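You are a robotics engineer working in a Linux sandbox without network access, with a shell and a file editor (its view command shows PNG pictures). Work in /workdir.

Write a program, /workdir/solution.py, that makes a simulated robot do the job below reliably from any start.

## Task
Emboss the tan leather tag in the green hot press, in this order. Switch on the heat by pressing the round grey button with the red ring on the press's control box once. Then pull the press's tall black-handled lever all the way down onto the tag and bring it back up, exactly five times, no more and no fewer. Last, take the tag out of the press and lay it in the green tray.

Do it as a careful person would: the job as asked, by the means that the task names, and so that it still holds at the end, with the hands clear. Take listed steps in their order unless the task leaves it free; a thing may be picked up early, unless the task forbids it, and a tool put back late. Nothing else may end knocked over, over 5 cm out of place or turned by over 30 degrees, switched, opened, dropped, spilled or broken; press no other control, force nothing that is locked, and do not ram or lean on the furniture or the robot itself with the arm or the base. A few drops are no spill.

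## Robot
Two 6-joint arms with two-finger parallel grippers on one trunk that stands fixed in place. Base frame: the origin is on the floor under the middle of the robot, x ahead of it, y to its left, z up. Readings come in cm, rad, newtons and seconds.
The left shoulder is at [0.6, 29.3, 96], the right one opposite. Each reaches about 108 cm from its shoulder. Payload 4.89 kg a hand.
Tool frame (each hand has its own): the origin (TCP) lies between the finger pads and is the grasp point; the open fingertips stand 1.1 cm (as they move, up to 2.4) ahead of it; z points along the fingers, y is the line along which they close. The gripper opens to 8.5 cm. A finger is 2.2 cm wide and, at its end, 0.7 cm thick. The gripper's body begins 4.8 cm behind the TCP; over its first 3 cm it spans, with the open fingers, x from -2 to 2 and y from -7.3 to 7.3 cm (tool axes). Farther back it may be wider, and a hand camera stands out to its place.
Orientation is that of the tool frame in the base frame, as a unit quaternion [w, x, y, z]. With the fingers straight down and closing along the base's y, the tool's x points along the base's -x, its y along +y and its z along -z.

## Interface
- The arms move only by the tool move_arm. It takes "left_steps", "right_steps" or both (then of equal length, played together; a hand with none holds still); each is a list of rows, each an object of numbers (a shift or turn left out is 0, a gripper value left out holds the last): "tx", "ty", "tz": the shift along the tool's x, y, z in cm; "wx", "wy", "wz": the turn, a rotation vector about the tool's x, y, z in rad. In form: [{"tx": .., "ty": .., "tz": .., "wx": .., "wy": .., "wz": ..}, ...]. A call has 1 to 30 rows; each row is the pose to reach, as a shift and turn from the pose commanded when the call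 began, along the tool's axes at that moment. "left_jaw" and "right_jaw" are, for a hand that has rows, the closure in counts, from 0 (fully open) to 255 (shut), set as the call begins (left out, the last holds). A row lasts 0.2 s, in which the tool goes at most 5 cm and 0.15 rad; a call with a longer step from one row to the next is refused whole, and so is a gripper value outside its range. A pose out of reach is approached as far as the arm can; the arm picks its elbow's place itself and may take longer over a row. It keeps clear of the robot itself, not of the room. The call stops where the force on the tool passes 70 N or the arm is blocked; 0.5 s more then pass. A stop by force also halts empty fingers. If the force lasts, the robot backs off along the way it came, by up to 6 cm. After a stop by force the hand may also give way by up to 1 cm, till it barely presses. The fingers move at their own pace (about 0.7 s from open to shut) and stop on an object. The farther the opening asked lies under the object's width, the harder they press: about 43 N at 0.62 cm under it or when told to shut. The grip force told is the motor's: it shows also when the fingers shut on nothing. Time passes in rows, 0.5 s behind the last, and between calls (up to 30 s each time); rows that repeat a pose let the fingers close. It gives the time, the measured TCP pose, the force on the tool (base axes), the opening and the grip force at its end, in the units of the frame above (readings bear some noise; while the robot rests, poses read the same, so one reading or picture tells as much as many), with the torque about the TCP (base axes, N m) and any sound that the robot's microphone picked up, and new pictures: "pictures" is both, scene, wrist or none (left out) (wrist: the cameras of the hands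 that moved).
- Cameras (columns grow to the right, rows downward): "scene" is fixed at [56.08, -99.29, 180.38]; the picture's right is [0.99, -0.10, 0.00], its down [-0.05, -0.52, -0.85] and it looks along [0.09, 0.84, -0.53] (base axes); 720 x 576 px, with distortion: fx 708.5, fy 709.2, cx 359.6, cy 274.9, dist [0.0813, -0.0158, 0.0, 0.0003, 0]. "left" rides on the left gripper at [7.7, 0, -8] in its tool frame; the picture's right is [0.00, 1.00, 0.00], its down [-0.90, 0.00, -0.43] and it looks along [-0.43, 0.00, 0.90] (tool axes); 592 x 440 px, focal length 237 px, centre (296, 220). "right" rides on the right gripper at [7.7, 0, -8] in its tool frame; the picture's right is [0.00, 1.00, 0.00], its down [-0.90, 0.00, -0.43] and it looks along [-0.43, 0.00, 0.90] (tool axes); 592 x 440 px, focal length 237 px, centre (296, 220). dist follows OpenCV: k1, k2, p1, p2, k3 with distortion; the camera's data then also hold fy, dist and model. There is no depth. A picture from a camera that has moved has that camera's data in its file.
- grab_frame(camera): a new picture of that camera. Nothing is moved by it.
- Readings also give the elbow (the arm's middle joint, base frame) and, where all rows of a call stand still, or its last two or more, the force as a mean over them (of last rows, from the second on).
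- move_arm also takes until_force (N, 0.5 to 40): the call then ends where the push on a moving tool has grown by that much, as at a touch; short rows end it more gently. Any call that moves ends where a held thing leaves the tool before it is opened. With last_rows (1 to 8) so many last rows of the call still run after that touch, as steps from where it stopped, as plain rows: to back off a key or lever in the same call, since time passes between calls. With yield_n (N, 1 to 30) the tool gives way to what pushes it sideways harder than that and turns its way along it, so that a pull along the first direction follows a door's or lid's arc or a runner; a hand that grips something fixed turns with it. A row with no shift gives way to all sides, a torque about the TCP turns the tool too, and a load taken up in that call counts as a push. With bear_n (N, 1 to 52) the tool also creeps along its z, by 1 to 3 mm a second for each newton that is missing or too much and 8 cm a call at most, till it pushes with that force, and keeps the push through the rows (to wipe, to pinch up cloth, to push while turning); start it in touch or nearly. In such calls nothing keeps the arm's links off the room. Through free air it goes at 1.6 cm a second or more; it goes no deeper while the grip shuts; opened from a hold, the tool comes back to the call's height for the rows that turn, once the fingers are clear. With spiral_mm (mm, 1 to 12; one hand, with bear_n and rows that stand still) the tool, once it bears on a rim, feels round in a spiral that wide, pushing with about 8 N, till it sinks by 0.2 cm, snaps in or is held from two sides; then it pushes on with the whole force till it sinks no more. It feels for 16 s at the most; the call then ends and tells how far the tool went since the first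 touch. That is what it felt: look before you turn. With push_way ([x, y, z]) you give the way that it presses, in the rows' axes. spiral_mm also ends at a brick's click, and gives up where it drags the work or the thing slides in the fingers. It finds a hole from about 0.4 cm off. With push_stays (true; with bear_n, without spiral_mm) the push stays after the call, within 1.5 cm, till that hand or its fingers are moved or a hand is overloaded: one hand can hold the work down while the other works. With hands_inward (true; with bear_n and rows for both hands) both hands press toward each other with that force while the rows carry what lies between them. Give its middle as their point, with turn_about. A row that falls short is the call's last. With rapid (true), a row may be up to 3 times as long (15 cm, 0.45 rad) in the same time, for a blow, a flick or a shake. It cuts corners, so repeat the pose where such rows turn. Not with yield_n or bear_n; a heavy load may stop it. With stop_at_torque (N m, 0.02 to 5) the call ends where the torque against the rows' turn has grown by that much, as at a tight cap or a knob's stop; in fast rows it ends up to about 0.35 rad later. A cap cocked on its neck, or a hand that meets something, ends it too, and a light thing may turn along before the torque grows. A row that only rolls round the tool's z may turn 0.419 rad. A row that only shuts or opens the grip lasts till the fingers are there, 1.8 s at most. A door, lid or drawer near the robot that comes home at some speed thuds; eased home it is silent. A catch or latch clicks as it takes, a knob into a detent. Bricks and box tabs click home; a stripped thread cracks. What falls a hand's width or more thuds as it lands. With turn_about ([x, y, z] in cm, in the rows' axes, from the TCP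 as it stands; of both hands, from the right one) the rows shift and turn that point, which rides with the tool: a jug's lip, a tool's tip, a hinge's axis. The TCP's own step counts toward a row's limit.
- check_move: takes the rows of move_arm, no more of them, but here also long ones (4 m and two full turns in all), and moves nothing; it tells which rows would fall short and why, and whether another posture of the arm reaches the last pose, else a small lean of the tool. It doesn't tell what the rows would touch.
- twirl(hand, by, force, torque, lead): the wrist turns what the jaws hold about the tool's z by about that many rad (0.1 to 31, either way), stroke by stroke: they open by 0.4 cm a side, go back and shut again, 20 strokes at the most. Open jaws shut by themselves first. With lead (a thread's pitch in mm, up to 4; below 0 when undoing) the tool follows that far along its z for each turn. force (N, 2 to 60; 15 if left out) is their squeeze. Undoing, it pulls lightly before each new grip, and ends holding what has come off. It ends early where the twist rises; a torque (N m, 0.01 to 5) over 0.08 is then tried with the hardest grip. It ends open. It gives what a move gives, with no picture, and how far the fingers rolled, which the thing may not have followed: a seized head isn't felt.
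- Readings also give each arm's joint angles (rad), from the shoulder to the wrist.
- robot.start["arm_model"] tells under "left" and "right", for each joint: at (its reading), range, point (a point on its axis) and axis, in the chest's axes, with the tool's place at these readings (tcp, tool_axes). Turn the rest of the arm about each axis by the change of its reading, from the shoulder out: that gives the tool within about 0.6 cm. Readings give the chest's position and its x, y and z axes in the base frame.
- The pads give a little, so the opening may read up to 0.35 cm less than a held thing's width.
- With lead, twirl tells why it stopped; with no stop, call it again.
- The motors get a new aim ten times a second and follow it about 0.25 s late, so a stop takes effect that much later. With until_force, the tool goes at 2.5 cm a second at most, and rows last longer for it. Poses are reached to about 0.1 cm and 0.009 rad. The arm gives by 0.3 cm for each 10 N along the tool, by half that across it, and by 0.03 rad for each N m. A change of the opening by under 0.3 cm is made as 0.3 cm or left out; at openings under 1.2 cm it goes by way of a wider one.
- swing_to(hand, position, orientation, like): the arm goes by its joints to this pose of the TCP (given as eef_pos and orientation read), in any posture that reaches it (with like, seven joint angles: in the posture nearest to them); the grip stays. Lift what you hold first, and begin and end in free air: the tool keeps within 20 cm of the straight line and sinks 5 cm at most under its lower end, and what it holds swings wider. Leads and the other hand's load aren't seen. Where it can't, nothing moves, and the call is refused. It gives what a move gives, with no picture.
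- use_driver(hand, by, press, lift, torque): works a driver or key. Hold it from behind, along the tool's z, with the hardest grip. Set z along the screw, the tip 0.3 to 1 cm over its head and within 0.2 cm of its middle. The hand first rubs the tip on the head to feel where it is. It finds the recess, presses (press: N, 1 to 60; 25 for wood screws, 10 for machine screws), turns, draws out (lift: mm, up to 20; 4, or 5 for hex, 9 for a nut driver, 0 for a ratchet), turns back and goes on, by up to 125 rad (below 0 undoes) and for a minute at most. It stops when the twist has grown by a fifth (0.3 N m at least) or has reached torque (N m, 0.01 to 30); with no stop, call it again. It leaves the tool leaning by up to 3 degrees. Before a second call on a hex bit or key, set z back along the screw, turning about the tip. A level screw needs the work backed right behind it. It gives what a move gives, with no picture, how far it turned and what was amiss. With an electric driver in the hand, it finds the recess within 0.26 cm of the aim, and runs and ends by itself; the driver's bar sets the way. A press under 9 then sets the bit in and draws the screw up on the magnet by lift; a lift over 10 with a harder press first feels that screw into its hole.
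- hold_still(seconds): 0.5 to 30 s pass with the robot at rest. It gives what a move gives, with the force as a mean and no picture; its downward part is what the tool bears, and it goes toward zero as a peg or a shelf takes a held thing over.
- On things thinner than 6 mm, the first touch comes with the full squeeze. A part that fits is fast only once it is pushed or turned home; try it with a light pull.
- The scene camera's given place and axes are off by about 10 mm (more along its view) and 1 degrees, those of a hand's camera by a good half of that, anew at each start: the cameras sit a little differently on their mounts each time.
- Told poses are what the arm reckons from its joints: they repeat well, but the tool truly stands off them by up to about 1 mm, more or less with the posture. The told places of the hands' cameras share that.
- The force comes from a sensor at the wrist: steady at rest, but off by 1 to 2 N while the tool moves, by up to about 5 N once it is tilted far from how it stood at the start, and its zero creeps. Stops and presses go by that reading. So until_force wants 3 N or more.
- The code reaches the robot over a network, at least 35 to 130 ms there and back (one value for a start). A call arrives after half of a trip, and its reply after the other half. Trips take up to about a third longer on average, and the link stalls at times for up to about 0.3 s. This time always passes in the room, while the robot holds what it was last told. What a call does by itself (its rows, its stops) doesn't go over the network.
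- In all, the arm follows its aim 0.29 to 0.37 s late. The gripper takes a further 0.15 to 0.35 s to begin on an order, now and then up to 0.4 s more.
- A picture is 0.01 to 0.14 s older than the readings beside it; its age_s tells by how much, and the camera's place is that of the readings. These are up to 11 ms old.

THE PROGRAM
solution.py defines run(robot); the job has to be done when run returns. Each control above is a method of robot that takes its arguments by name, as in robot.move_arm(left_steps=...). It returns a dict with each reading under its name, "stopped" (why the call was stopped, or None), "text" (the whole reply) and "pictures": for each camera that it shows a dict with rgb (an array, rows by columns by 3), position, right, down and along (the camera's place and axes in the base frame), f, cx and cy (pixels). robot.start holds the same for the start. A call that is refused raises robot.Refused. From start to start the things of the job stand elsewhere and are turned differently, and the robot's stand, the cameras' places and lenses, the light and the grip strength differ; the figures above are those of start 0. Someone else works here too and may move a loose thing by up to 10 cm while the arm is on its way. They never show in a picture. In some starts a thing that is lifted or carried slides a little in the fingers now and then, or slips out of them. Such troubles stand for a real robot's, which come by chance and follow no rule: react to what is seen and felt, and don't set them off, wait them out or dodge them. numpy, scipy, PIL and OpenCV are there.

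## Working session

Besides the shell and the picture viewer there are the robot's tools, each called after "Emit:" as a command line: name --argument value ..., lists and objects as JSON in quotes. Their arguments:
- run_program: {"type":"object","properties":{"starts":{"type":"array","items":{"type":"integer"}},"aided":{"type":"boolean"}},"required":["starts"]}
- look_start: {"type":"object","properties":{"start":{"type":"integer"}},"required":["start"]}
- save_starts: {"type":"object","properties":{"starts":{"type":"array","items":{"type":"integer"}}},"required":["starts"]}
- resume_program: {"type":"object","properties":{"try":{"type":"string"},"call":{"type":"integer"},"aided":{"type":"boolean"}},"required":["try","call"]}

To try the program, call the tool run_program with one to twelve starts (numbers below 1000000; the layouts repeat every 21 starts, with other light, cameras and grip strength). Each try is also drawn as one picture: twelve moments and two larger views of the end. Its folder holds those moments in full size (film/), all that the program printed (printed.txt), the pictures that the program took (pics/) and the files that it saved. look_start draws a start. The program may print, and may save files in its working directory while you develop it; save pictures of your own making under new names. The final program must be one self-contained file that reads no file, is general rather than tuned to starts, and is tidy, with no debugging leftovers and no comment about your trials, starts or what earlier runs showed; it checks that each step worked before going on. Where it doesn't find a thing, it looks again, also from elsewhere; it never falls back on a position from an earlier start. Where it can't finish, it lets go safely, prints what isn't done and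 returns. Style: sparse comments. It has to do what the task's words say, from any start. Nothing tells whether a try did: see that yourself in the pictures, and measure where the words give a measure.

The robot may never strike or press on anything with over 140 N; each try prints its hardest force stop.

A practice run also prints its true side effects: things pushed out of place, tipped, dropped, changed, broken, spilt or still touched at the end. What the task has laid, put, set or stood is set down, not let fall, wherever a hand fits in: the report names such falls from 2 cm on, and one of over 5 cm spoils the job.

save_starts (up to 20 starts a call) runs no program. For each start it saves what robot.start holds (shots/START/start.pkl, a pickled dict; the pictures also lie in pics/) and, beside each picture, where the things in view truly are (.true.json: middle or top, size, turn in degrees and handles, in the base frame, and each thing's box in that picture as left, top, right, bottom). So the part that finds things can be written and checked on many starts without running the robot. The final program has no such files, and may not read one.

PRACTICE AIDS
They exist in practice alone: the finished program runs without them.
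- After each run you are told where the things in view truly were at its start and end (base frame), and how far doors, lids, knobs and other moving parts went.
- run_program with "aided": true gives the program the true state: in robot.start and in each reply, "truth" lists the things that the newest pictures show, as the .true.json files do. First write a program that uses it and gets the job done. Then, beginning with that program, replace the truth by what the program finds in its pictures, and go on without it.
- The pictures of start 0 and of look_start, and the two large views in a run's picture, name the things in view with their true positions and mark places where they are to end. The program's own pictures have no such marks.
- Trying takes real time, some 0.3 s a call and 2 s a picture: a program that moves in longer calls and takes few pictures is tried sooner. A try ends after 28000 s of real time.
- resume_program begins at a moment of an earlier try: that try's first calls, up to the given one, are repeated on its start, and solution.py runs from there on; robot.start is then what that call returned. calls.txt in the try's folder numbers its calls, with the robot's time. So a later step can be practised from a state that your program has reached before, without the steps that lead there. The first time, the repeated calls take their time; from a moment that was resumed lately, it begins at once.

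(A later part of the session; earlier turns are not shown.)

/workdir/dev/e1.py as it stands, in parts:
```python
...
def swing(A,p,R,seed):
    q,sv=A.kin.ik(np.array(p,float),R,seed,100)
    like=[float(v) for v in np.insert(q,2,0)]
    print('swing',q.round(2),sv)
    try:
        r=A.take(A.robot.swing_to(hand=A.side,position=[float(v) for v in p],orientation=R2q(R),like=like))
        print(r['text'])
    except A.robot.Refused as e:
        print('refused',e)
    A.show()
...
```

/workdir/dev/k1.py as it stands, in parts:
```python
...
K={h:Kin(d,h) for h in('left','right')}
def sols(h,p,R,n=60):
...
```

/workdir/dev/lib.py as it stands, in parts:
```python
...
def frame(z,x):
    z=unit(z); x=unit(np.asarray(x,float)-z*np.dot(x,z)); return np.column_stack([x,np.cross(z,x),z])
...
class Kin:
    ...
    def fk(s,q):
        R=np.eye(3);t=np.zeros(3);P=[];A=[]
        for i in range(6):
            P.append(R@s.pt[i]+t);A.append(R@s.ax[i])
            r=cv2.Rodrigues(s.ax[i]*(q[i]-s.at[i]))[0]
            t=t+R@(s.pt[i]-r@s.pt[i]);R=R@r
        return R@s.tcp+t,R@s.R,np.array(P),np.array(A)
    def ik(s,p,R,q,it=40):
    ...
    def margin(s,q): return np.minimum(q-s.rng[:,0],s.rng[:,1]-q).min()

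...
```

View /workdir/dev/a.png

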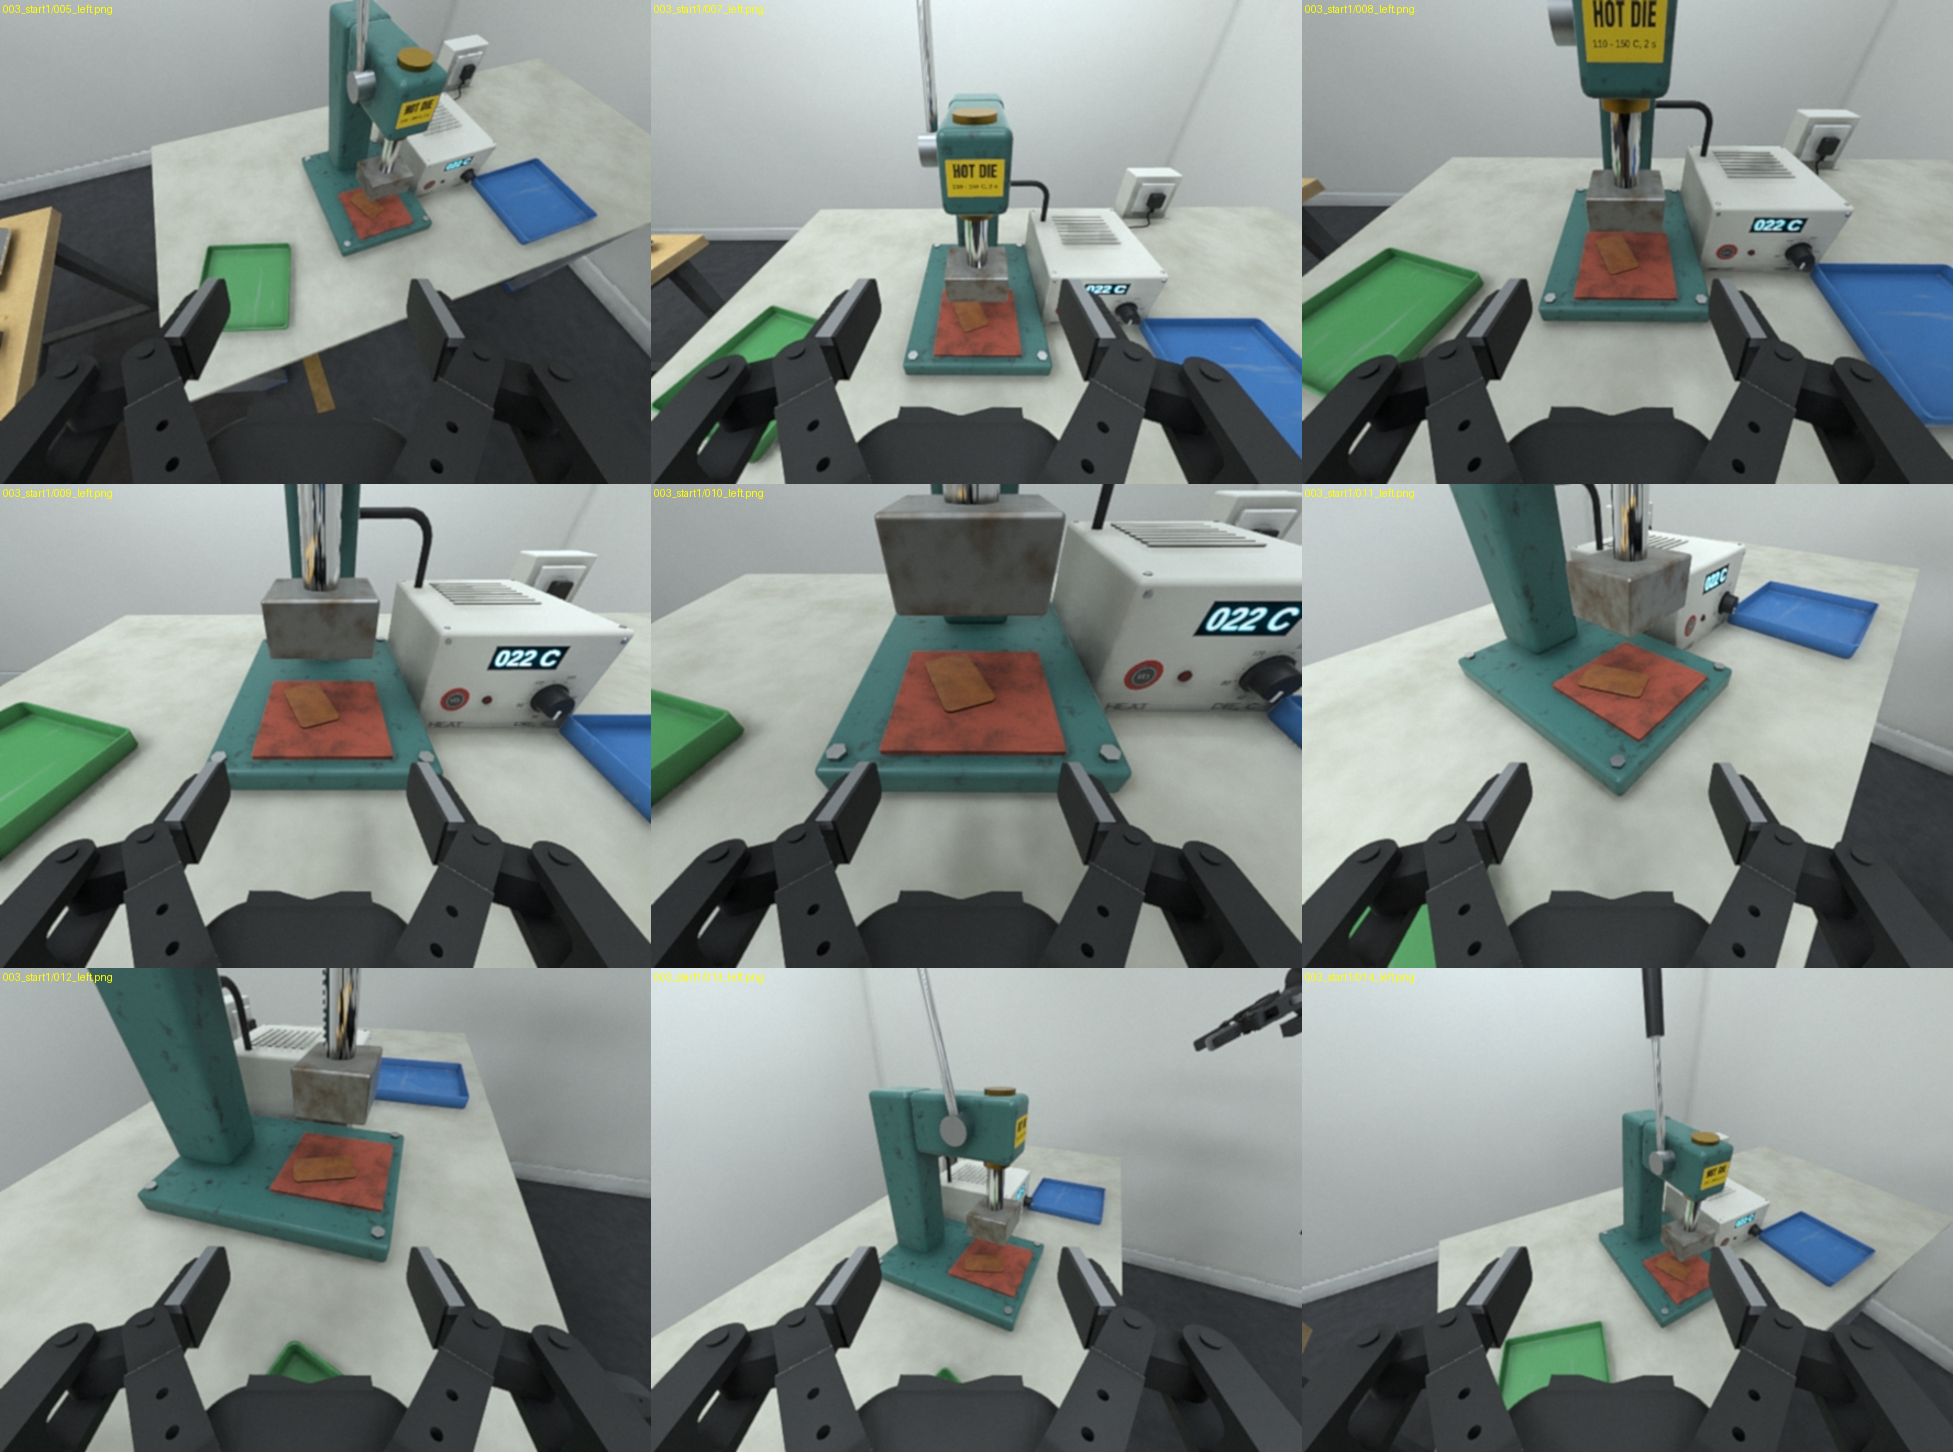

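View /workdir/dev/b.png

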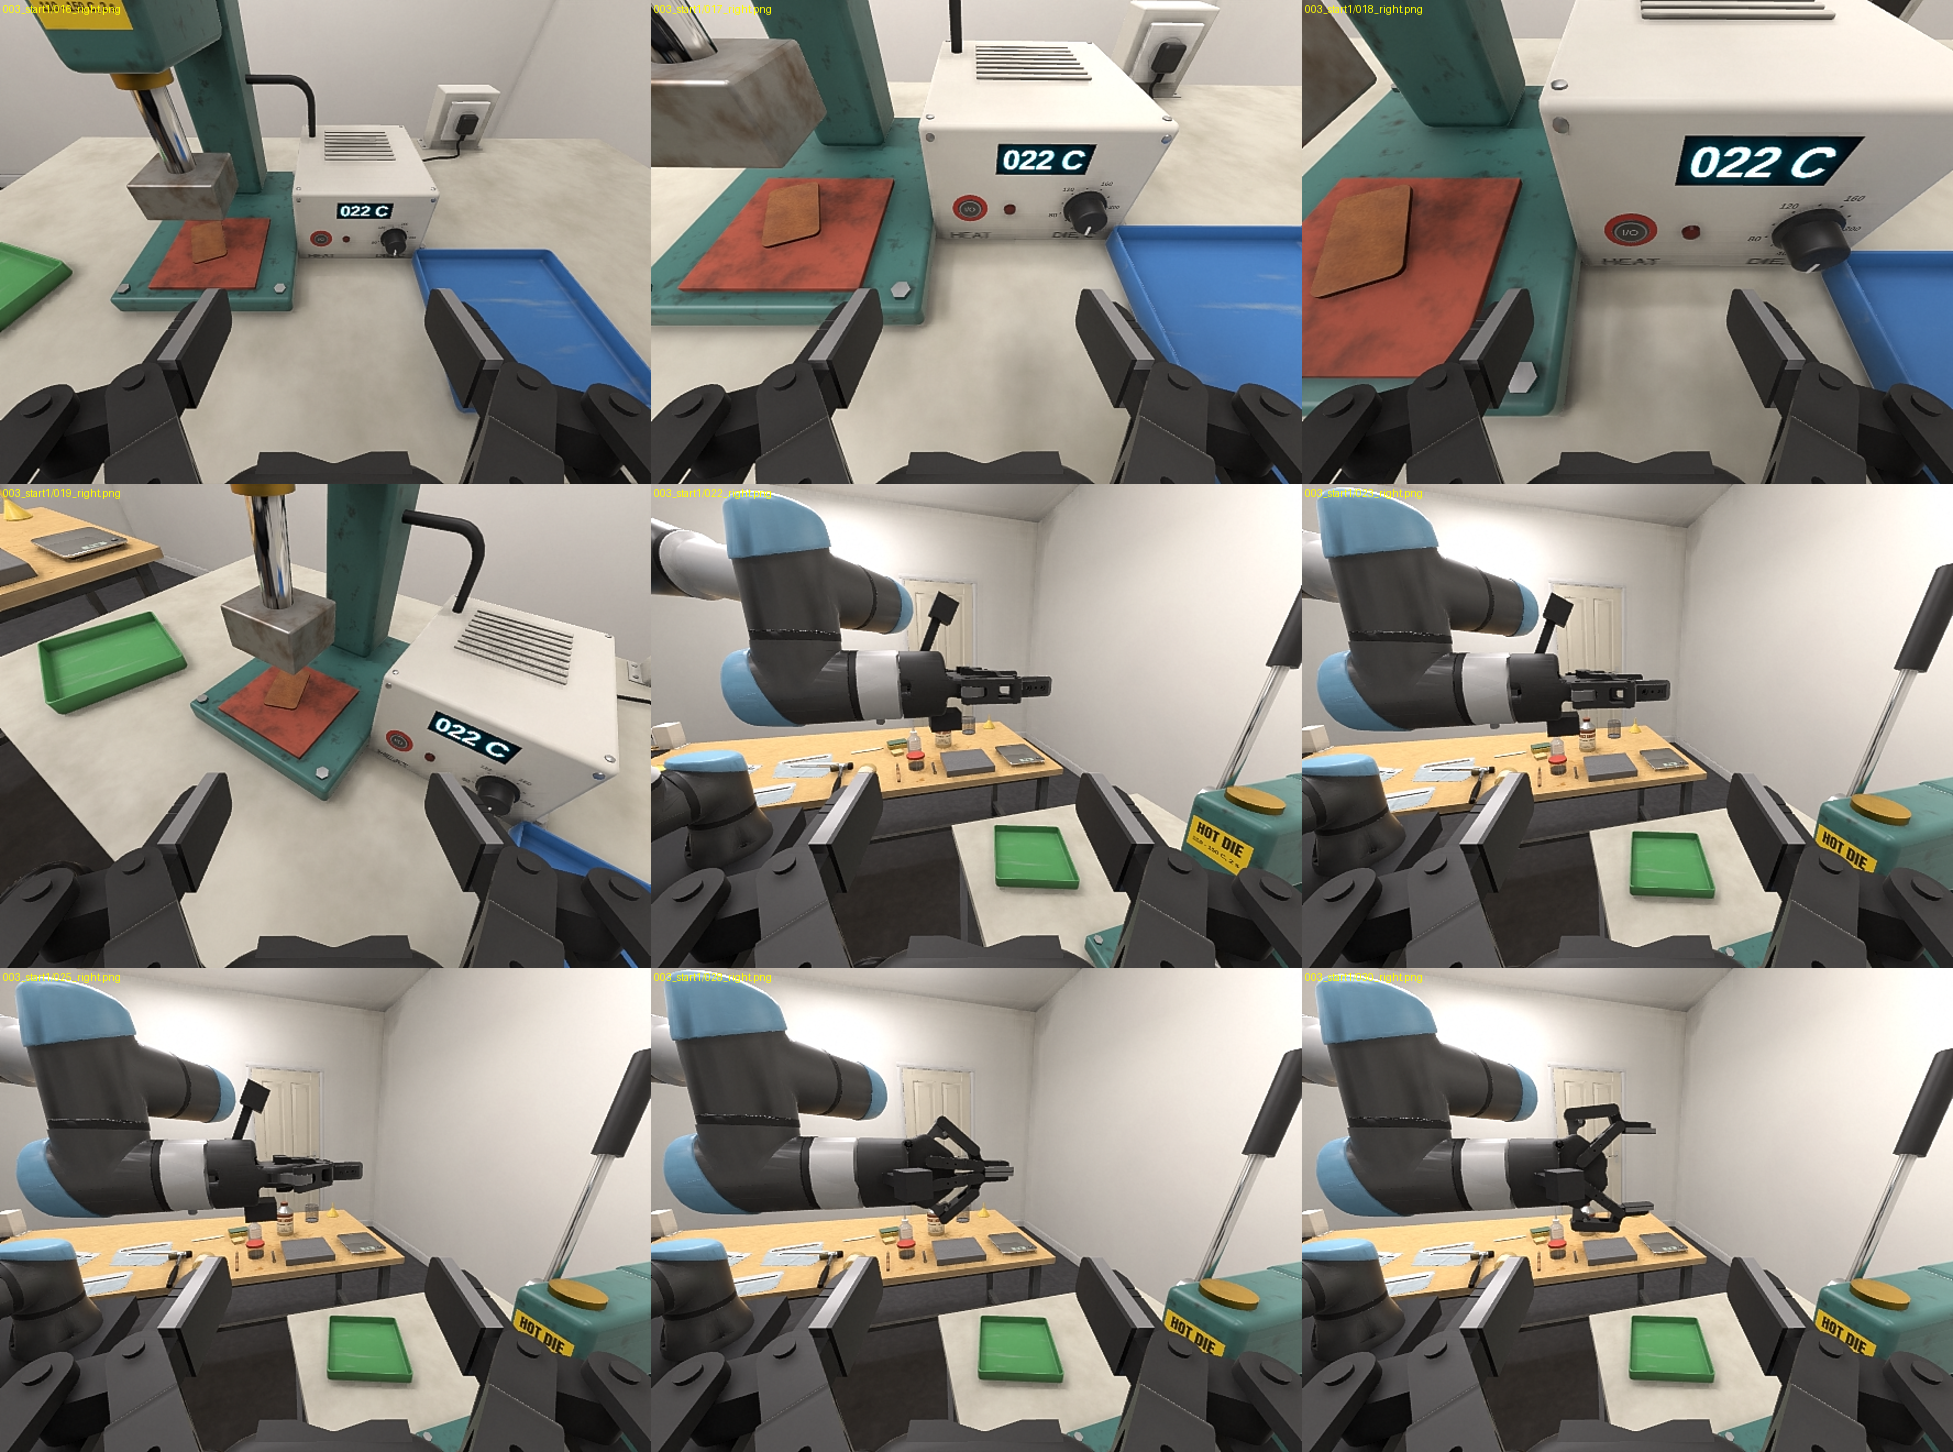

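```bash
cd /workdir; cat > dev/vis.py <<'E'
import json,numpy as np,cv2
from PIL import Image
def load(path):
    d=json.load(open(path+'.json'));d={k:(np.array(v) if isinstance(v,list) else v) for k,v in d.items()}
    d['rgb']=np.array(Image.open(path+'.png').convert('RGB'));return d
def proj(c,P):
    v=np.asarray(P,float)-c['position'];z=v@c['along']
    x,y=(v@c['right'])/z,(v@c['down'])/z
    if 'dist' in c:
        k=c['dist'];r2=x*x+y*y;s=1+k[0]*r2+k[1]*r2*r2
        x,y=x*s+2*k[2]*x*y+k[3]*(r2+2*x*x),y*s+k[2]*(r2+2*y*y)+2*k[3]*x*y
    return np.stack([c['cx']+c['f']*x,c['cy']+c.get('fy',c['f'])*y],-1)
def ray(c,uv):
    uv=np.asarray(uv,float)
    return c['along']+((uv[...,0]-c['cx'])/c['f'])[...,None]*c['right']+((uv[...,1]-c['cy'])/c['f'])[...,None]*c['down']
def hit(c,uv,axis,val):
    d=ray(c,uv);return c['position']+d*((val-c['position'][axis])/d[...,axis])[...,None]
def ortho(c,o,a,b,na,nb,s):
    A,B=np.meshgrid(np.arange(int(na*s))/s,np.arange(int(nb*s))/s)
    P=np.array(o,float)+A[...,None]*np.array(a,float)+B[...,None]*np.array(b,float)
    uv=proj(c,P).astype(np.float32)
    return cv2.remap(c['rgb'],uv[...,0],uv[...,1],cv2.INTER_CUBIC)
def grid(im,s,a0,da,b0,db,step=2):
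    im=im.copy();h,w=im.shape[:2];o=im.copy()
    for i in range(0,int(w/s)+1,step):
        cv2.line(o,(int(i*s),0),(int(i*s),h),(0,255,255),1)
    for i in range(0,int(h/s)+1,step):
        cv2.line(o,(0,int(i*s)),(w,int(i*s)),(0,255,255),1)
    im=cv2.addWeighted(im,0.7,o,0.3,0)
    for i in range(0,int(w/s)+1,step): cv2.putText(im,f'{a0+da*i:g}',(int(i*s)+1,12),0,0.4,(255,0,255),1)
    for i in range(0,int(h/s)+1,step): cv2.putText(im,f'{b0+db*i:g}',(1,int(i*s)-2),0,0.4,(255,0,255),1)
    return im
E
cat > dev/m1.py <<'E'
import sys;sys.path.insert(0,'dev')
from vis import *
P='runs/003_start1/pics/'
ims=[]
# gripper side views: plane y=8, tool frame: TCP (62,8,120)
for n in ['022_right','025_right','028_right','030_right']:
    c=load(P+n);ims.append(grid(ortho(c,[30,8,132],[1,0,0],[0,0,-1],38,22,24),24,-32,1,12,-1))
Image.fromarray(np.vstack([np.hstack(ims[:2]),np.hstack(ims[2:])])).save('dev/a.png')
E
python3 dev/m1.py
```

```text
(no output)
```

View /workdir/dev/a.png

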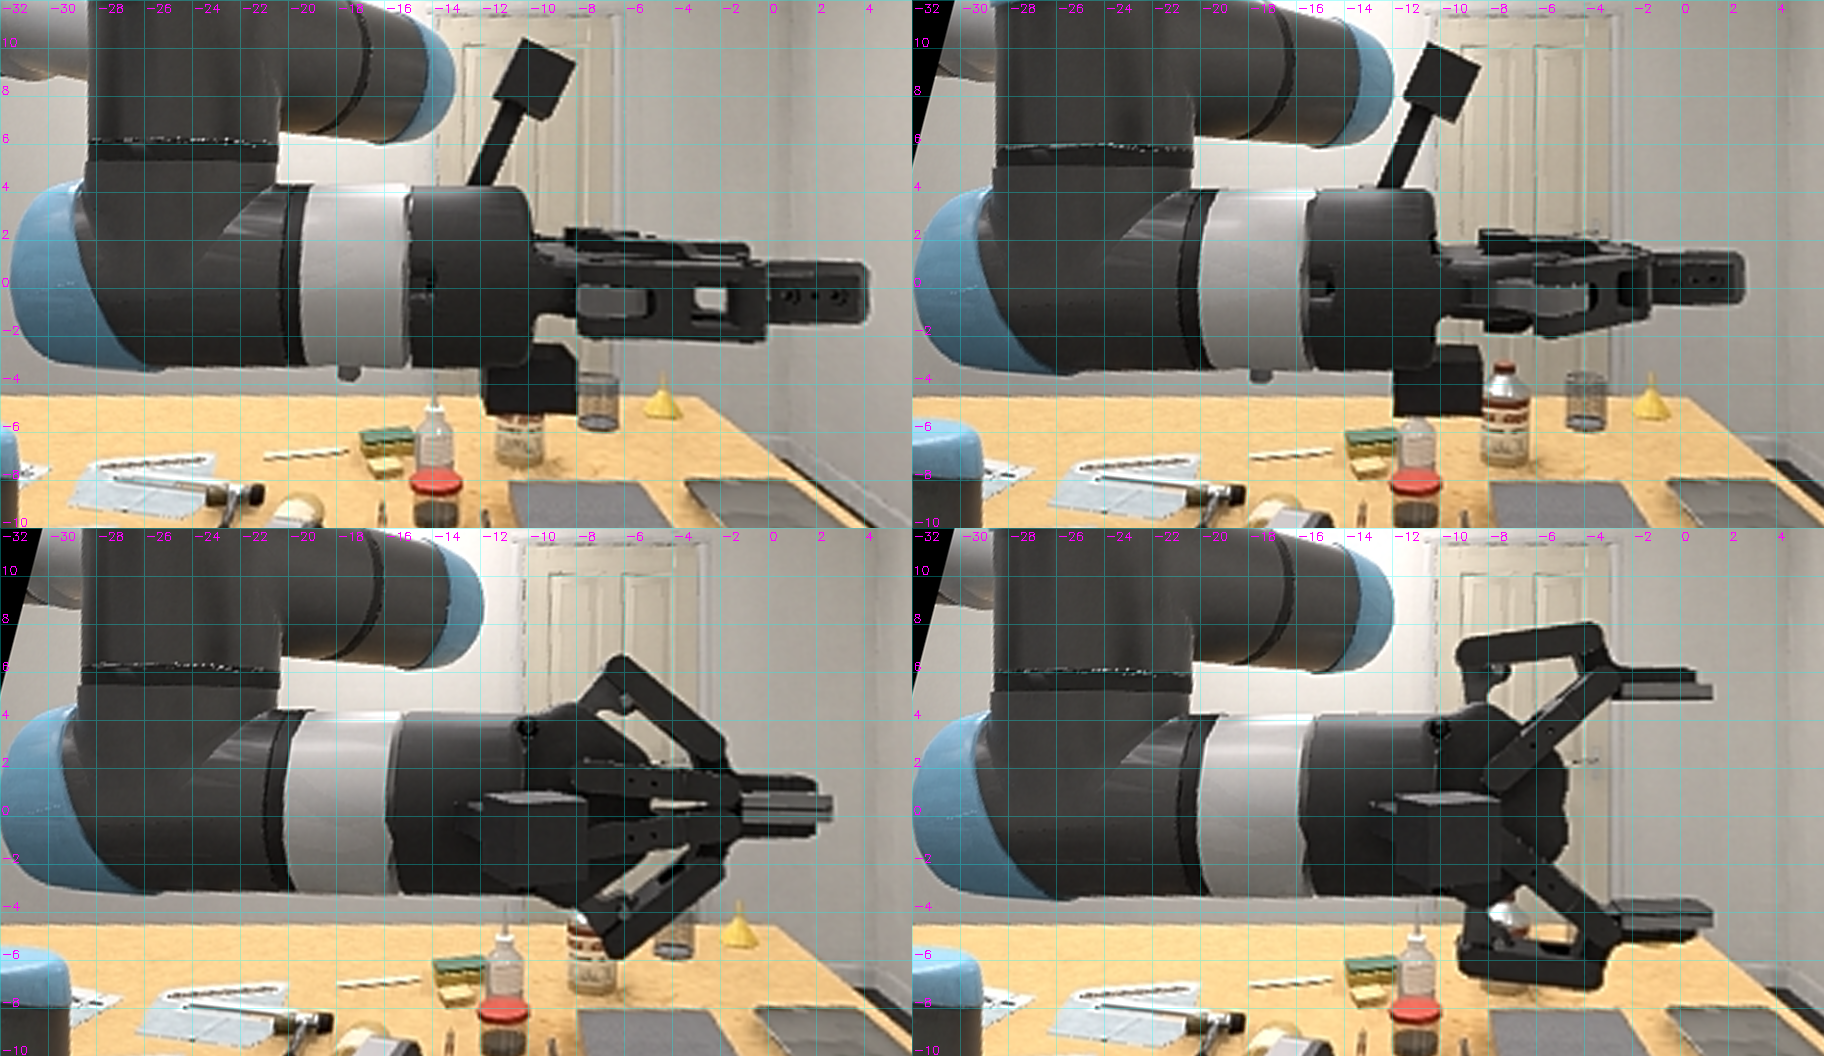

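```bash
cd /workdir; cat > dev/m2.py <<'E'
import sys;sys.path.insert(0,'dev')
from vis import *
P='runs/003_start1/pics/'
ims=[]
for n in ['008_left','009_left','011_left','017_right','019_right','012_left']:
    c=load(P+n);ims.append(grid(ortho(c,[94,6,78.1],[0,-1,0],[-1,0,0],26,24,24),24,6,-1,94,-1))
Image.fromarray(np.vstack([np.hstack(ims[:3]),np.hstack(ims[3:])])).save('dev/a.png')
ims=[]
for n in ['008_left','010_left','017_right','018_right']:
    c=load(P+n);ims.append(grid(ortho(c,[83,-16,88],[0,-1,0],[0,0,-1],22,15,40),40,-16,-1,88,-1,1))
Image.fromarray(np.vstack([np.hstack(ims[:2]),np.hstack(ims[2:])])).save('dev/b.png')
E
python3 dev/m2.py
```

```text
(no output)
```

View /workdir/dev/a.png

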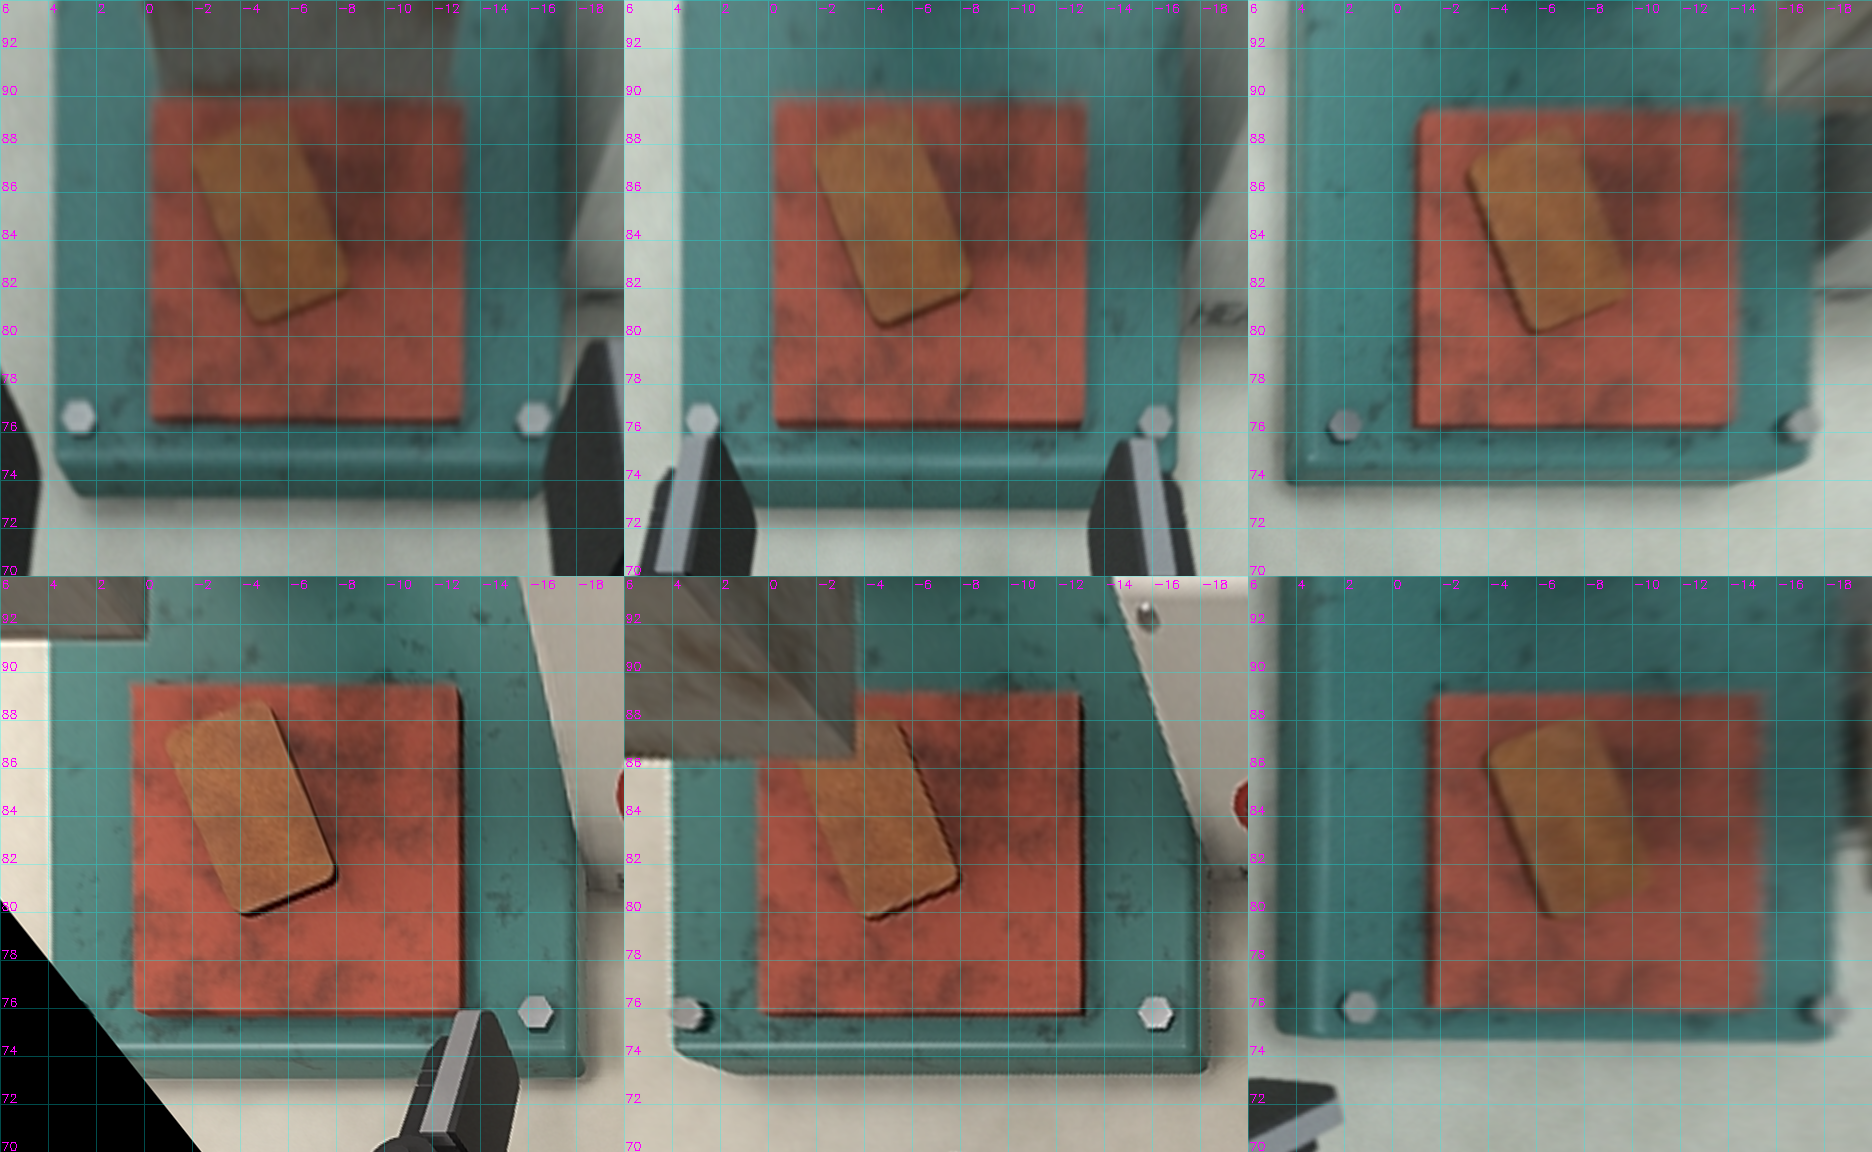

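View /workdir/dev/b.png

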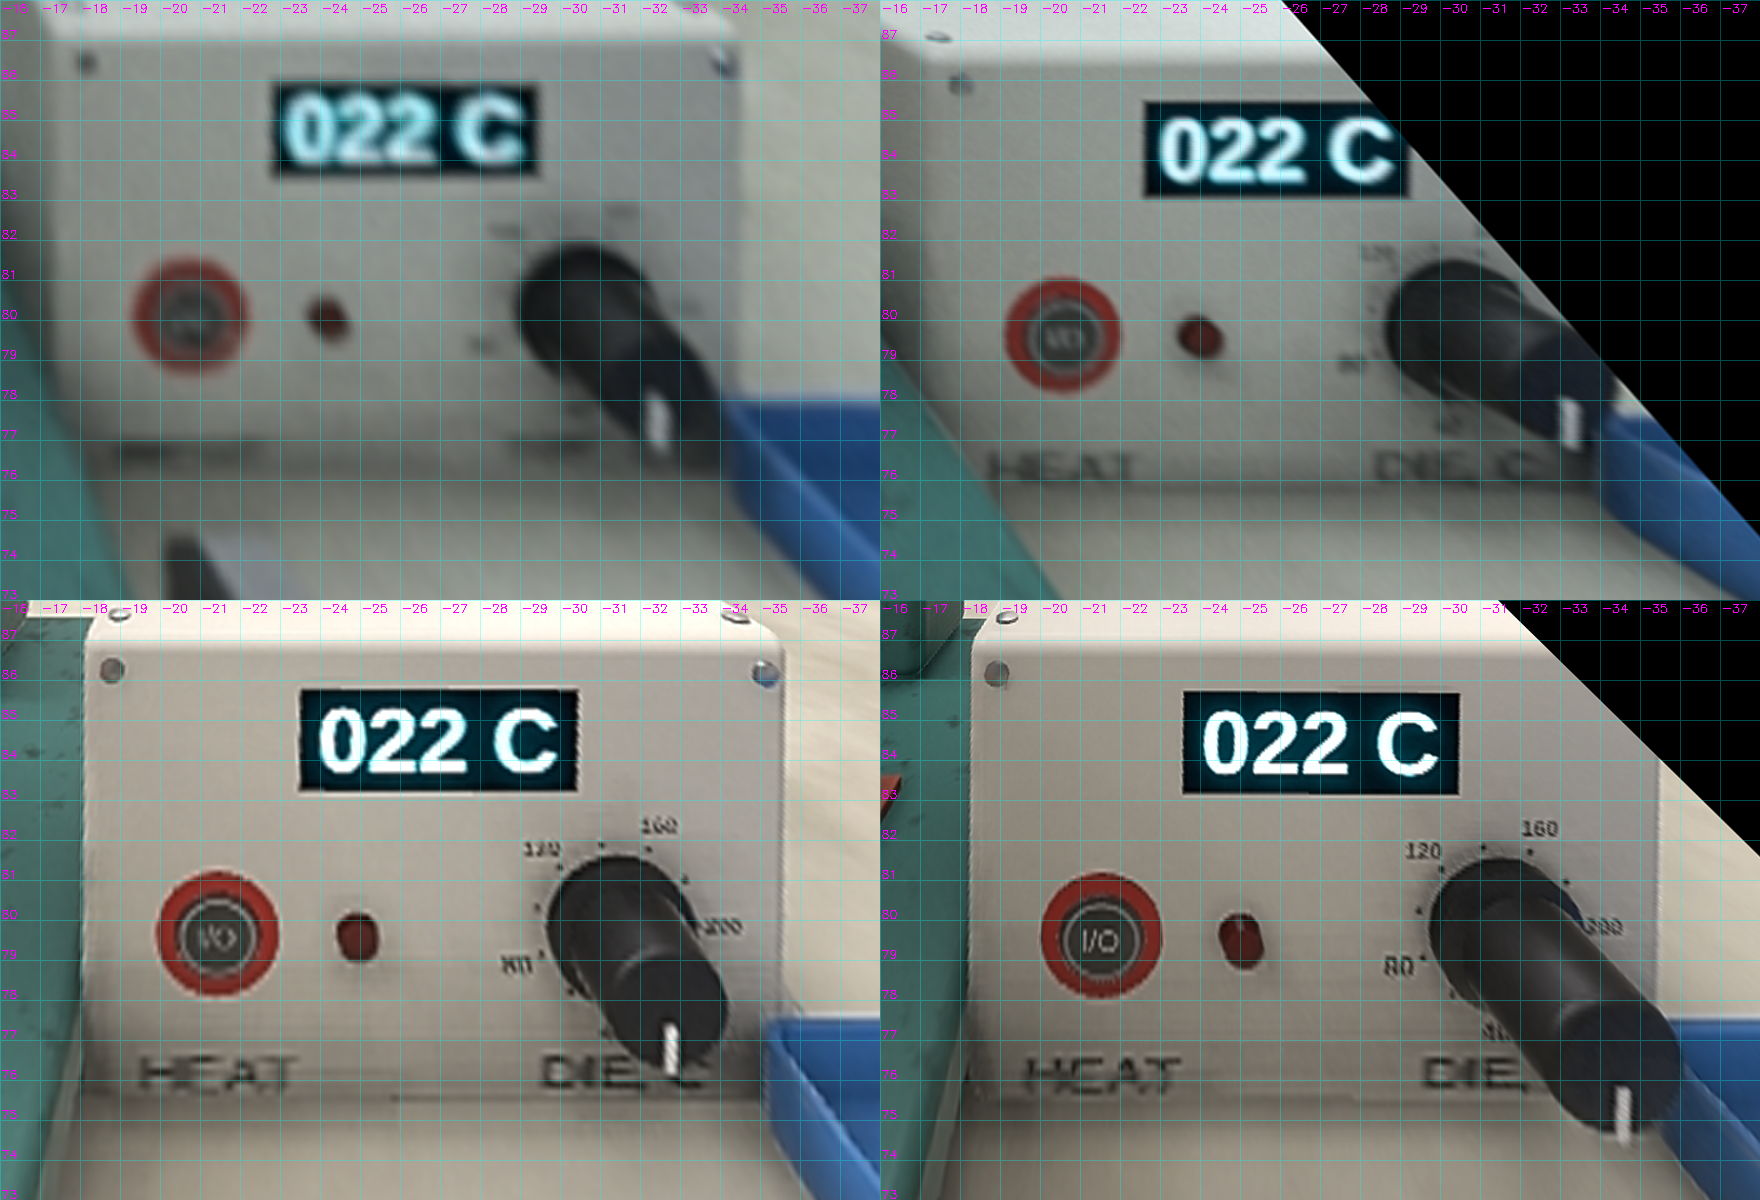

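```bash
cd /workdir; cat > dev/k2.py <<'E'
import sys;sys.path.insert(0,'dev')
from k1 import *
def lever(piv,ang,r,phi,psi,sg):
    a=np.radians(ang-13);u=np.array([-np.sin(a),0,np.cos(a)]);n=np.array([np.cos(a),0,np.sin(a)])
    ph,ps=np.radians([phi,psi])
    z=np.cos(ps)*(np.cos(ph)*n+sg*np.sin(ph)*np.array([0,1,0]))+np.sin(ps)*u
    return np.array(piv)+r*u,frame(z,u)
for h,sg in(('left',-1),('right',1)):
 for piv in ([86,-7,104.5],[86,3,104.5]):
  for phi in (30,45,55,65,75):
   for psi in (0,):
    k=K[h];q=np.array([0.3,0.7,0.8,-0.3,-1.2,0]);qs=[];svs=[]
    for ang in range(0,91,10):
        q,sv=k.ik(*lever(piv,ang,22,phi,psi,sg),q,100)
        if q is None:break
        qs.append(q);svs.append(sv)
    if q is None: print(h,piv,phi,psi,'fail',len(qs));continue
    print(h,piv,phi,psi,'sv',np.round(min(svs),1),'mar',round(min(k.margin(q) for q in qs),2),qs[0].round(2),qs[-1].round(2),k.fk(qs[-1])[2][3:].round().tolist())
E
python3 dev/k2.py
```

```text
left [86, -7, 104.5] 30 0 fail 0
left [86, -7, 104.5] 45 0 fail 0
left [86, -7, 104.5] 55 0 fail 0
left [86, -7, 104.5] 65 0 fail 0
left [86, -7, 104.5] 75 0 fail 0
left [86, 3, 104.5] 30 0 fail 0
left [86, 3, 104.5] 45 0 fail 0
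left [86, 3, 104.5] 55 0 fail 0
left [86, 3, 104.5] 65 0 fail 0
left [86, 3, 104.5] 75 0 fail 0
right [86, -7, 104.5] 30 0 fail 0
right [86, -7, 104.5] 45 0 fail 0
right [86, -7, 104.5] 55 0 fail 0
right [86, -7, 104.5] 65 0 fail 0
right [86, -7, 104.5] 75 0 fail 0
right [86, 3, 104.5] 30 0 fail 0
right [86, 3, 104.5] 45 0 fail 0
right [86, 3, 104.5] 55 0 fail 0
right [86, 3, 104.5] 65 0 fail 0
right [86, 3, 104.5] 75 0 fail 0
```

```bash
cd /workdir; cat > dev/k2.py <<'E'
import sys;sys.path.insert(0,'dev')
from k1 import *
def lever(piv,ang,r,phi,psi,sg,roll=0):
    a=np.radians(ang-13);u=np.array([-np.sin(a),0,np.cos(a)]);n=np.array([np.cos(a),0,np.sin(a)])
    ph,ps=np.radians([phi,psi])
    z=np.cos(ps)*(np.cos(ph)*n+sg*np.sin(ph)*np.array([0,1,0]))+np.sin(ps)*u
    return np.array(piv)+r*u,frame(z,u*(-1 if roll else 1))
if __name__=='__main__':
 for h,sg in(('left',-1),('right',1)):
  for piv in ([86,-7,104.5],[86,3,104.5]):
   for phi in (30,45,60):
    for psi,roll in ((0,0),(0,1),(20,0)):
     k=K[h]
     for q,sv in sols(h,*lever(piv,0,22,phi,psi,sg,roll),25):
      if q[1]<-1.2:continue
      qs=[];svs=[]
      for ang in range(0,91,10):
        q,sv=k.ik(*lever(piv,ang,22,phi,psi,sg,roll),q,100)
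        if q is None:break
        qs.append(q);svs.append(sv)
      if q is None: print(h,piv,phi,psi,'fail',len(qs));continue
      print(h,piv,phi,psi,roll,'sv',np.round(min(svs),1),'mar',round(min(k.margin(q) for q in qs),2),qs[0].round(2),qs[-1].round(2),k.fk(qs[-1])[2][3:].round().tolist())
E
python3 dev/k2.py
```

```text
left [86, -7, 104.5] 30 0 1 sv 11.4 mar -0.14 [0.34 0.85 0.8  3.02 1.38 0.08] [ 0.39  1.3   0.88  4.91  1.17 -0.42] [[73.0, 13.0, 85.0], [68.0, 2.0, 85.0], [62.0, 0.0, 97.0]]
left [86, -7, 104.5] 30 20 0 sv 5.4 mar 0.37 [ 0.35  0.91  0.4  -0.11 -1.43  0.14] [ 0.36  1.01  1.42  2.41 -1.06 -0.21] [[63.0, 20.0, 89.0], [59.0, 8.0, 89.0], [67.0, -0.0, 97.0]]
left [86, -7, 104.5] 30 20 fail 9
left [86, -7, 104.5] 45 0 1 sv 11.0 mar -0.1 [0.26 0.9  0.74 3.02 1.04 0.07] [ 0.31  1.19  1.03  4.87  0.9  -0.4 ] [[73.0, 19.0, 88.0], [69.0, 7.0, 88.0], [62.0, 3.0, 100.0]]
left [86, -7, 104.5] 45 20 0 sv 5.4 mar 0.38 [ 0.27  0.92  0.41 -0.04 -1.11  0.25] [ 0.29  0.92  1.5   2.4  -0.81 -0.07] [[63.0, 24.0, 92.0], [59.0, 12.0, 92.0], [67.0, 2.0, 99.0]]
left [86, -7, 104.5] 45 20 0 sv 5.6 mar -0.2 [ 0.27  1.06  0.65  3.48  1.11 -2.89] [ 0.29  1.42  0.42  4.96  0.81 -3.21] [[82.0, 18.0, 92.0], [79.0, 6.0, 92.0], [67.0, 2.0, 99.0]]
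left [86, -7, 104.5] 60 0 1 sv 7.8 mar 0.0 [0.19 1.02 0.53 2.95 0.71 0.07] [ 0.25  1.1   1.11  4.76  0.62 -0.42] [[73.0, 24.0, 92.0], [70.0, 12.0, 92.0], [63.0, 5.0, 103.0]]
left [86, -7, 104.5] 60 20 0 sv 3.6 mar 0.24 [ 0.21  1.01  0.28  0.03 -0.82  0.42] [ 0.24  0.85  1.52  2.43 -0.57  0.12] [[63.0, 27.0, 96.0], [60.0, 15.0, 96.0], [68.0, 5.0, 102.0]]
left [86, -7, 104.5] 60 20 0 sv 1.7 mar -0.53 [-2.58 -1.2   0.12  3.38  1.99  0.31] [-2.52 -2.18  1.47  2.92  2.49 -0.54] [[56.0, 7.0, 101.0], [63.0, 18.0, 101.0], [68.0, 5.0, 102.0]]
left [86, -7, 104.5] 60 20 0 sv 3.4 mar -0.25 [ 0.21  1.27  0.25  3.4   0.82 -2.72] [ 0.24  1.32  0.5   5.01  0.57 -3.02] [[83.0, 23.0, 97.0], [80.0, 10.0, 97.0], [68.0, 5.0, 102.0]]
left [86, 3, 104.5] 30 0 1 sv 14.2 mar -0.34 [0.2  0.72 1.03 3.12 1.24 0.05] [ 0.24  1.18  1.14  5.11  1.12 -0.26] [[72.0, 25.0, 86.0], [69.0, 13.0, 86.0], [62.0, 10.0, 97.0]]
left [86, 3, 104.5] 30 20 0 sv 9.3 mar 0.72 [ 0.21  0.71  0.76  0.05 -1.29  0.16] [ 0.22  0.96  1.59  2.6  -1.06 -0.05] [[61.0, 29.0, 88.0], [58.0, 17.0, 88.0], [67.0, 10.0, 97.0]]
left [86, 3, 104.5] 30 20 0 sv 9.2 mar -0.44 [ 0.21  0.86  1.    3.59  1.29 -2.98] [ 0.22  1.34  0.68  5.21  1.06 -3.2 ] [[81.0, 25.0, 89.0], [78.0, 12.0, 89.0], [67.0, 10.0, 97.0]]
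left [86, 3, 104.5] 45 0 1 sv 12.8 mar -0.32 [0.12 0.77 0.96 3.1  0.9  0.03] [ 0.15  1.09  1.22  5.08  0.83 -0.2 ] [[72.0, 31.0, 89.0], [70.0, 19.0, 89.0], [62.0, 13.0, 100.0]]
left [86, 3, 104.5] 45 20 0 sv 8.5 mar 0.69 [ 0.14  0.74  0.73  0.12 -0.98  0.29] [ 0.15  0.89  1.63  2.64 -0.82  0.13] [[61.0, 33.0, 91.0], [59.0, 21.0, 91.0], [67.0, 12.0, 99.0]]
left [86, 3, 104.5] 45 20 0 sv 10.5 mar -0.5 [ 0.14  0.93  0.89  3.61  0.98 -2.85] [ 0.15  1.24  0.77  5.27  0.82 -3.01] [[81.0, 30.0, 93.0], [79.0, 18.0, 93.0], [67.0, 12.0, 99.0]]
left [86, 3, 104.5] 60 0 1 sv 10.2 mar -0.26 [0.06 0.89 0.78 3.03 0.59 0.03] [ 0.08  1.01  1.24  5.03  0.55 -0.15] [[72.0, 36.0, 94.0], [71.0, 23.0, 94.0], [63.0, 15.0, 103.0]]
left [86, 3, 104.5] 60 20 0 sv 7.0 mar 0.61 [ 0.08  0.81  0.64  0.25 -0.7   0.49] [ 0.09  0.84  1.63  2.75 -0.59  0.38] [[62.0, 36.0, 94.0], [60.0, 24.0, 94.0], [68.0, 15.0, 102.0]]
left [86, 3, 104.5] 60 20 0 sv 7.5 mar -0.6 [ 0.08  1.1   0.58  3.61  0.7  -2.66] [ 0.09  1.14  0.8   5.36  0.59 -2.76] [[81.0, 34.0, 99.0], [80.0, 22.0, 99.0], [68.0, 15.0, 102.0]]
right [86, -7, 104.5] 30 0 1 sv 14.5 mar -0.41 [0.14 0.68 1.1  3.14 1.19 0.03] [ 0.17  1.14  1.21  5.18  1.09 -0.19] [[71.0, -30.0, 86.0], [69.0, -17.0, 86.0], [62.0, -14.0, 97.0]]
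right [86, -7, 104.5] 30 20 0 sv 10.0 mar 0.81 [ 0.16  0.66  0.84  0.09 -1.24  0.17] [ 0.16  0.95  1.64  2.67 -1.06  0.01] [[60.0, -33.0, 88.0], [58.0, -20.0, 88.0], [67.0, -14.0, 97.0]]
right [86, -7, 104.5] 30 20 0 sv 10.7 mar -0.53 [ 0.16  0.82  1.07  3.62  1.24 -2.97] [ 0.16  1.28  0.79  5.3   1.06 -3.13] [[80.0, -29.0, 89.0], [78.0, -17.0, 89.0], [67.0, -14.0, 97.0]]
right [86, -7, 104.5] 45 0 1 sv 12.8 mar -0.4 [0.07 0.74 1.02 3.12 0.85 0.02] [ 0.08  1.06  1.27  5.17  0.81 -0.11] [[71.0, -36.0, 90.0], [70.0, -23.0, 90.0], [62.0, -17.0, 100.0]]
right [86, -7, 104.5] 45 20 0 sv 9.0 mar 0.77 [ 0.08  0.7   0.81  0.17 -0.92  0.3 ] [ 0.09  0.89  1.67  2.73 -0.83  0.22] [[60.0, -37.0, 90.0], [59.0, -24.0, 90.0], [67.0, -16.0, 99.0]]
right [86, -7, 104.5] 45 20 0 sv 11.6 mar -0.6 [ 0.08  0.9   0.95  3.65  0.92 -2.84] [ 0.09  1.19  0.86  5.36  0.83 -2.93] [[80.0, -35.0, 94.0], [79.0, -22.0, 94.0], [67.0, -16.0, 99.0]]
right [86, -7, 104.5] 60 0 1 sv 9.8 mar -0.38 [0.01 0.86 0.84 3.04 0.53 0.  ] [ 0.01  0.98  1.27  5.15  0.53 -0.02] [[72.0, -41.0, 95.0], [72.0, -28.0, 95.0], [63.0, -19.0, 103.0]]
right [86, -7, 104.5] 60 20 0 sv 7.4 mar 0.69 [ 0.03  0.77  0.72  0.31 -0.64  0.52] [ 0.03  0.84  1.66  2.86 -0.61  0.49] [[61.0, -40.0, 93.0], [61.0, -27.0, 93.0], [68.0, -19.0, 102.0]]
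right [86, -7, 104.5] 60 20 0 sv 7.9 mar -0.71 [ 0.03  1.07  0.63  3.66  0.64 -2.62] [ 0.03  1.1   0.88  5.48  0.61 -2.65] [[80.0, -39.0, 100.0], [79.0, -26.0, 100.0], [68.0, -19.0, 102.0]]
right [86, 3, 104.5] 30 0 1 sv 12.9 mar -0.23 [0.29 0.79 0.91 3.07 1.33 0.07] [ 0.33  1.24  1.    4.99  1.15 -0.36] [[73.0, -18.0, 85.0], [69.0, -6.0, 85.0], [62.0, -4.0, 97.0]]
right [86, 3, 104.5] 30 20 0 sv 7.5 mar 0.55 [ 0.3   0.81  0.58 -0.02 -1.38  0.14] [ 0.3   0.99  1.5   2.49 -1.06 -0.15] [[62.0, -24.0, 88.0], [59.0, -11.0, 88.0], [67.0, -4.0, 97.0]]
right [86, 3, 104.5] 30 20 0 sv 5.8 mar -0.27 [ 0.3   0.94  0.86  3.52  1.38 -3.  ] [ 0.3   1.46  0.44  5.04  1.05 -3.29] [[82.0, -18.0, 88.0], [78.0, -5.0, 88.0], [67.0, -4.0, 97.0]]
right [86, 3, 104.5] 45 0 1 sv 12.1 mar -0.19 [0.2  0.84 0.84 3.06 0.99 0.05] [ 0.25  1.15  1.12  4.96  0.87 -0.32] [[73.0, -24.0, 88.0], [69.0, -12.0, 88.0], [62.0, -7.0, 100.0]]
right [86, 3, 104.5] 45 20 0 sv 7.2 mar 0.54 [ 0.22  0.83  0.57  0.04 -1.06  0.27] [ 0.24  0.91  1.56  2.5  -0.81  0.01] [[62.0, -28.0, 92.0], [59.0, -15.0, 92.0], [67.0, -6.0, 99.0]]
right [86, 3, 104.5] 45 20 0 sv 8.0 mar -0.34 [ 0.22  1.    0.76  3.54  1.06 -2.87] [ 0.24  1.33  0.6   5.1   0.81 -3.13] [[82.0, -23.0, 92.0], [79.0, -11.0, 92.0], [67.0, -6.0, 99.0]]
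right [86, 3, 104.5] 60 0 1 sv 9.3 mar -0.1 [0.14 0.96 0.65 3.   0.66 0.05] [ 0.18  1.06  1.17  4.87  0.59 -0.33] [[73.0, -29.0, 93.0], [70.0, -16.0, 93.0], [63.0, -9.0, 103.0]]
right [86, 3, 104.5] 60 20 0 sv 5.7 mar 0.44 [ 0.16  0.9   0.47  0.14 -0.77  0.44] [ 0.18  0.84  1.58  2.56 -0.57  0.23] [[63.0, -31.0, 95.0], [60.0, -18.0, 95.0], [68.0, -9.0, 102.0]]
right [86, 3, 104.5] 60 20 0 sv 5.8 mar -0.4 [ 0.16  1.17  0.43  3.51  0.77 -2.7 ] [ 0.18  1.24  0.65  5.17  0.57 -2.92] [[82.0, -27.0, 98.0], [80.0, -15.0, 98.0], [68.0, -9.0, 102.0]]
```

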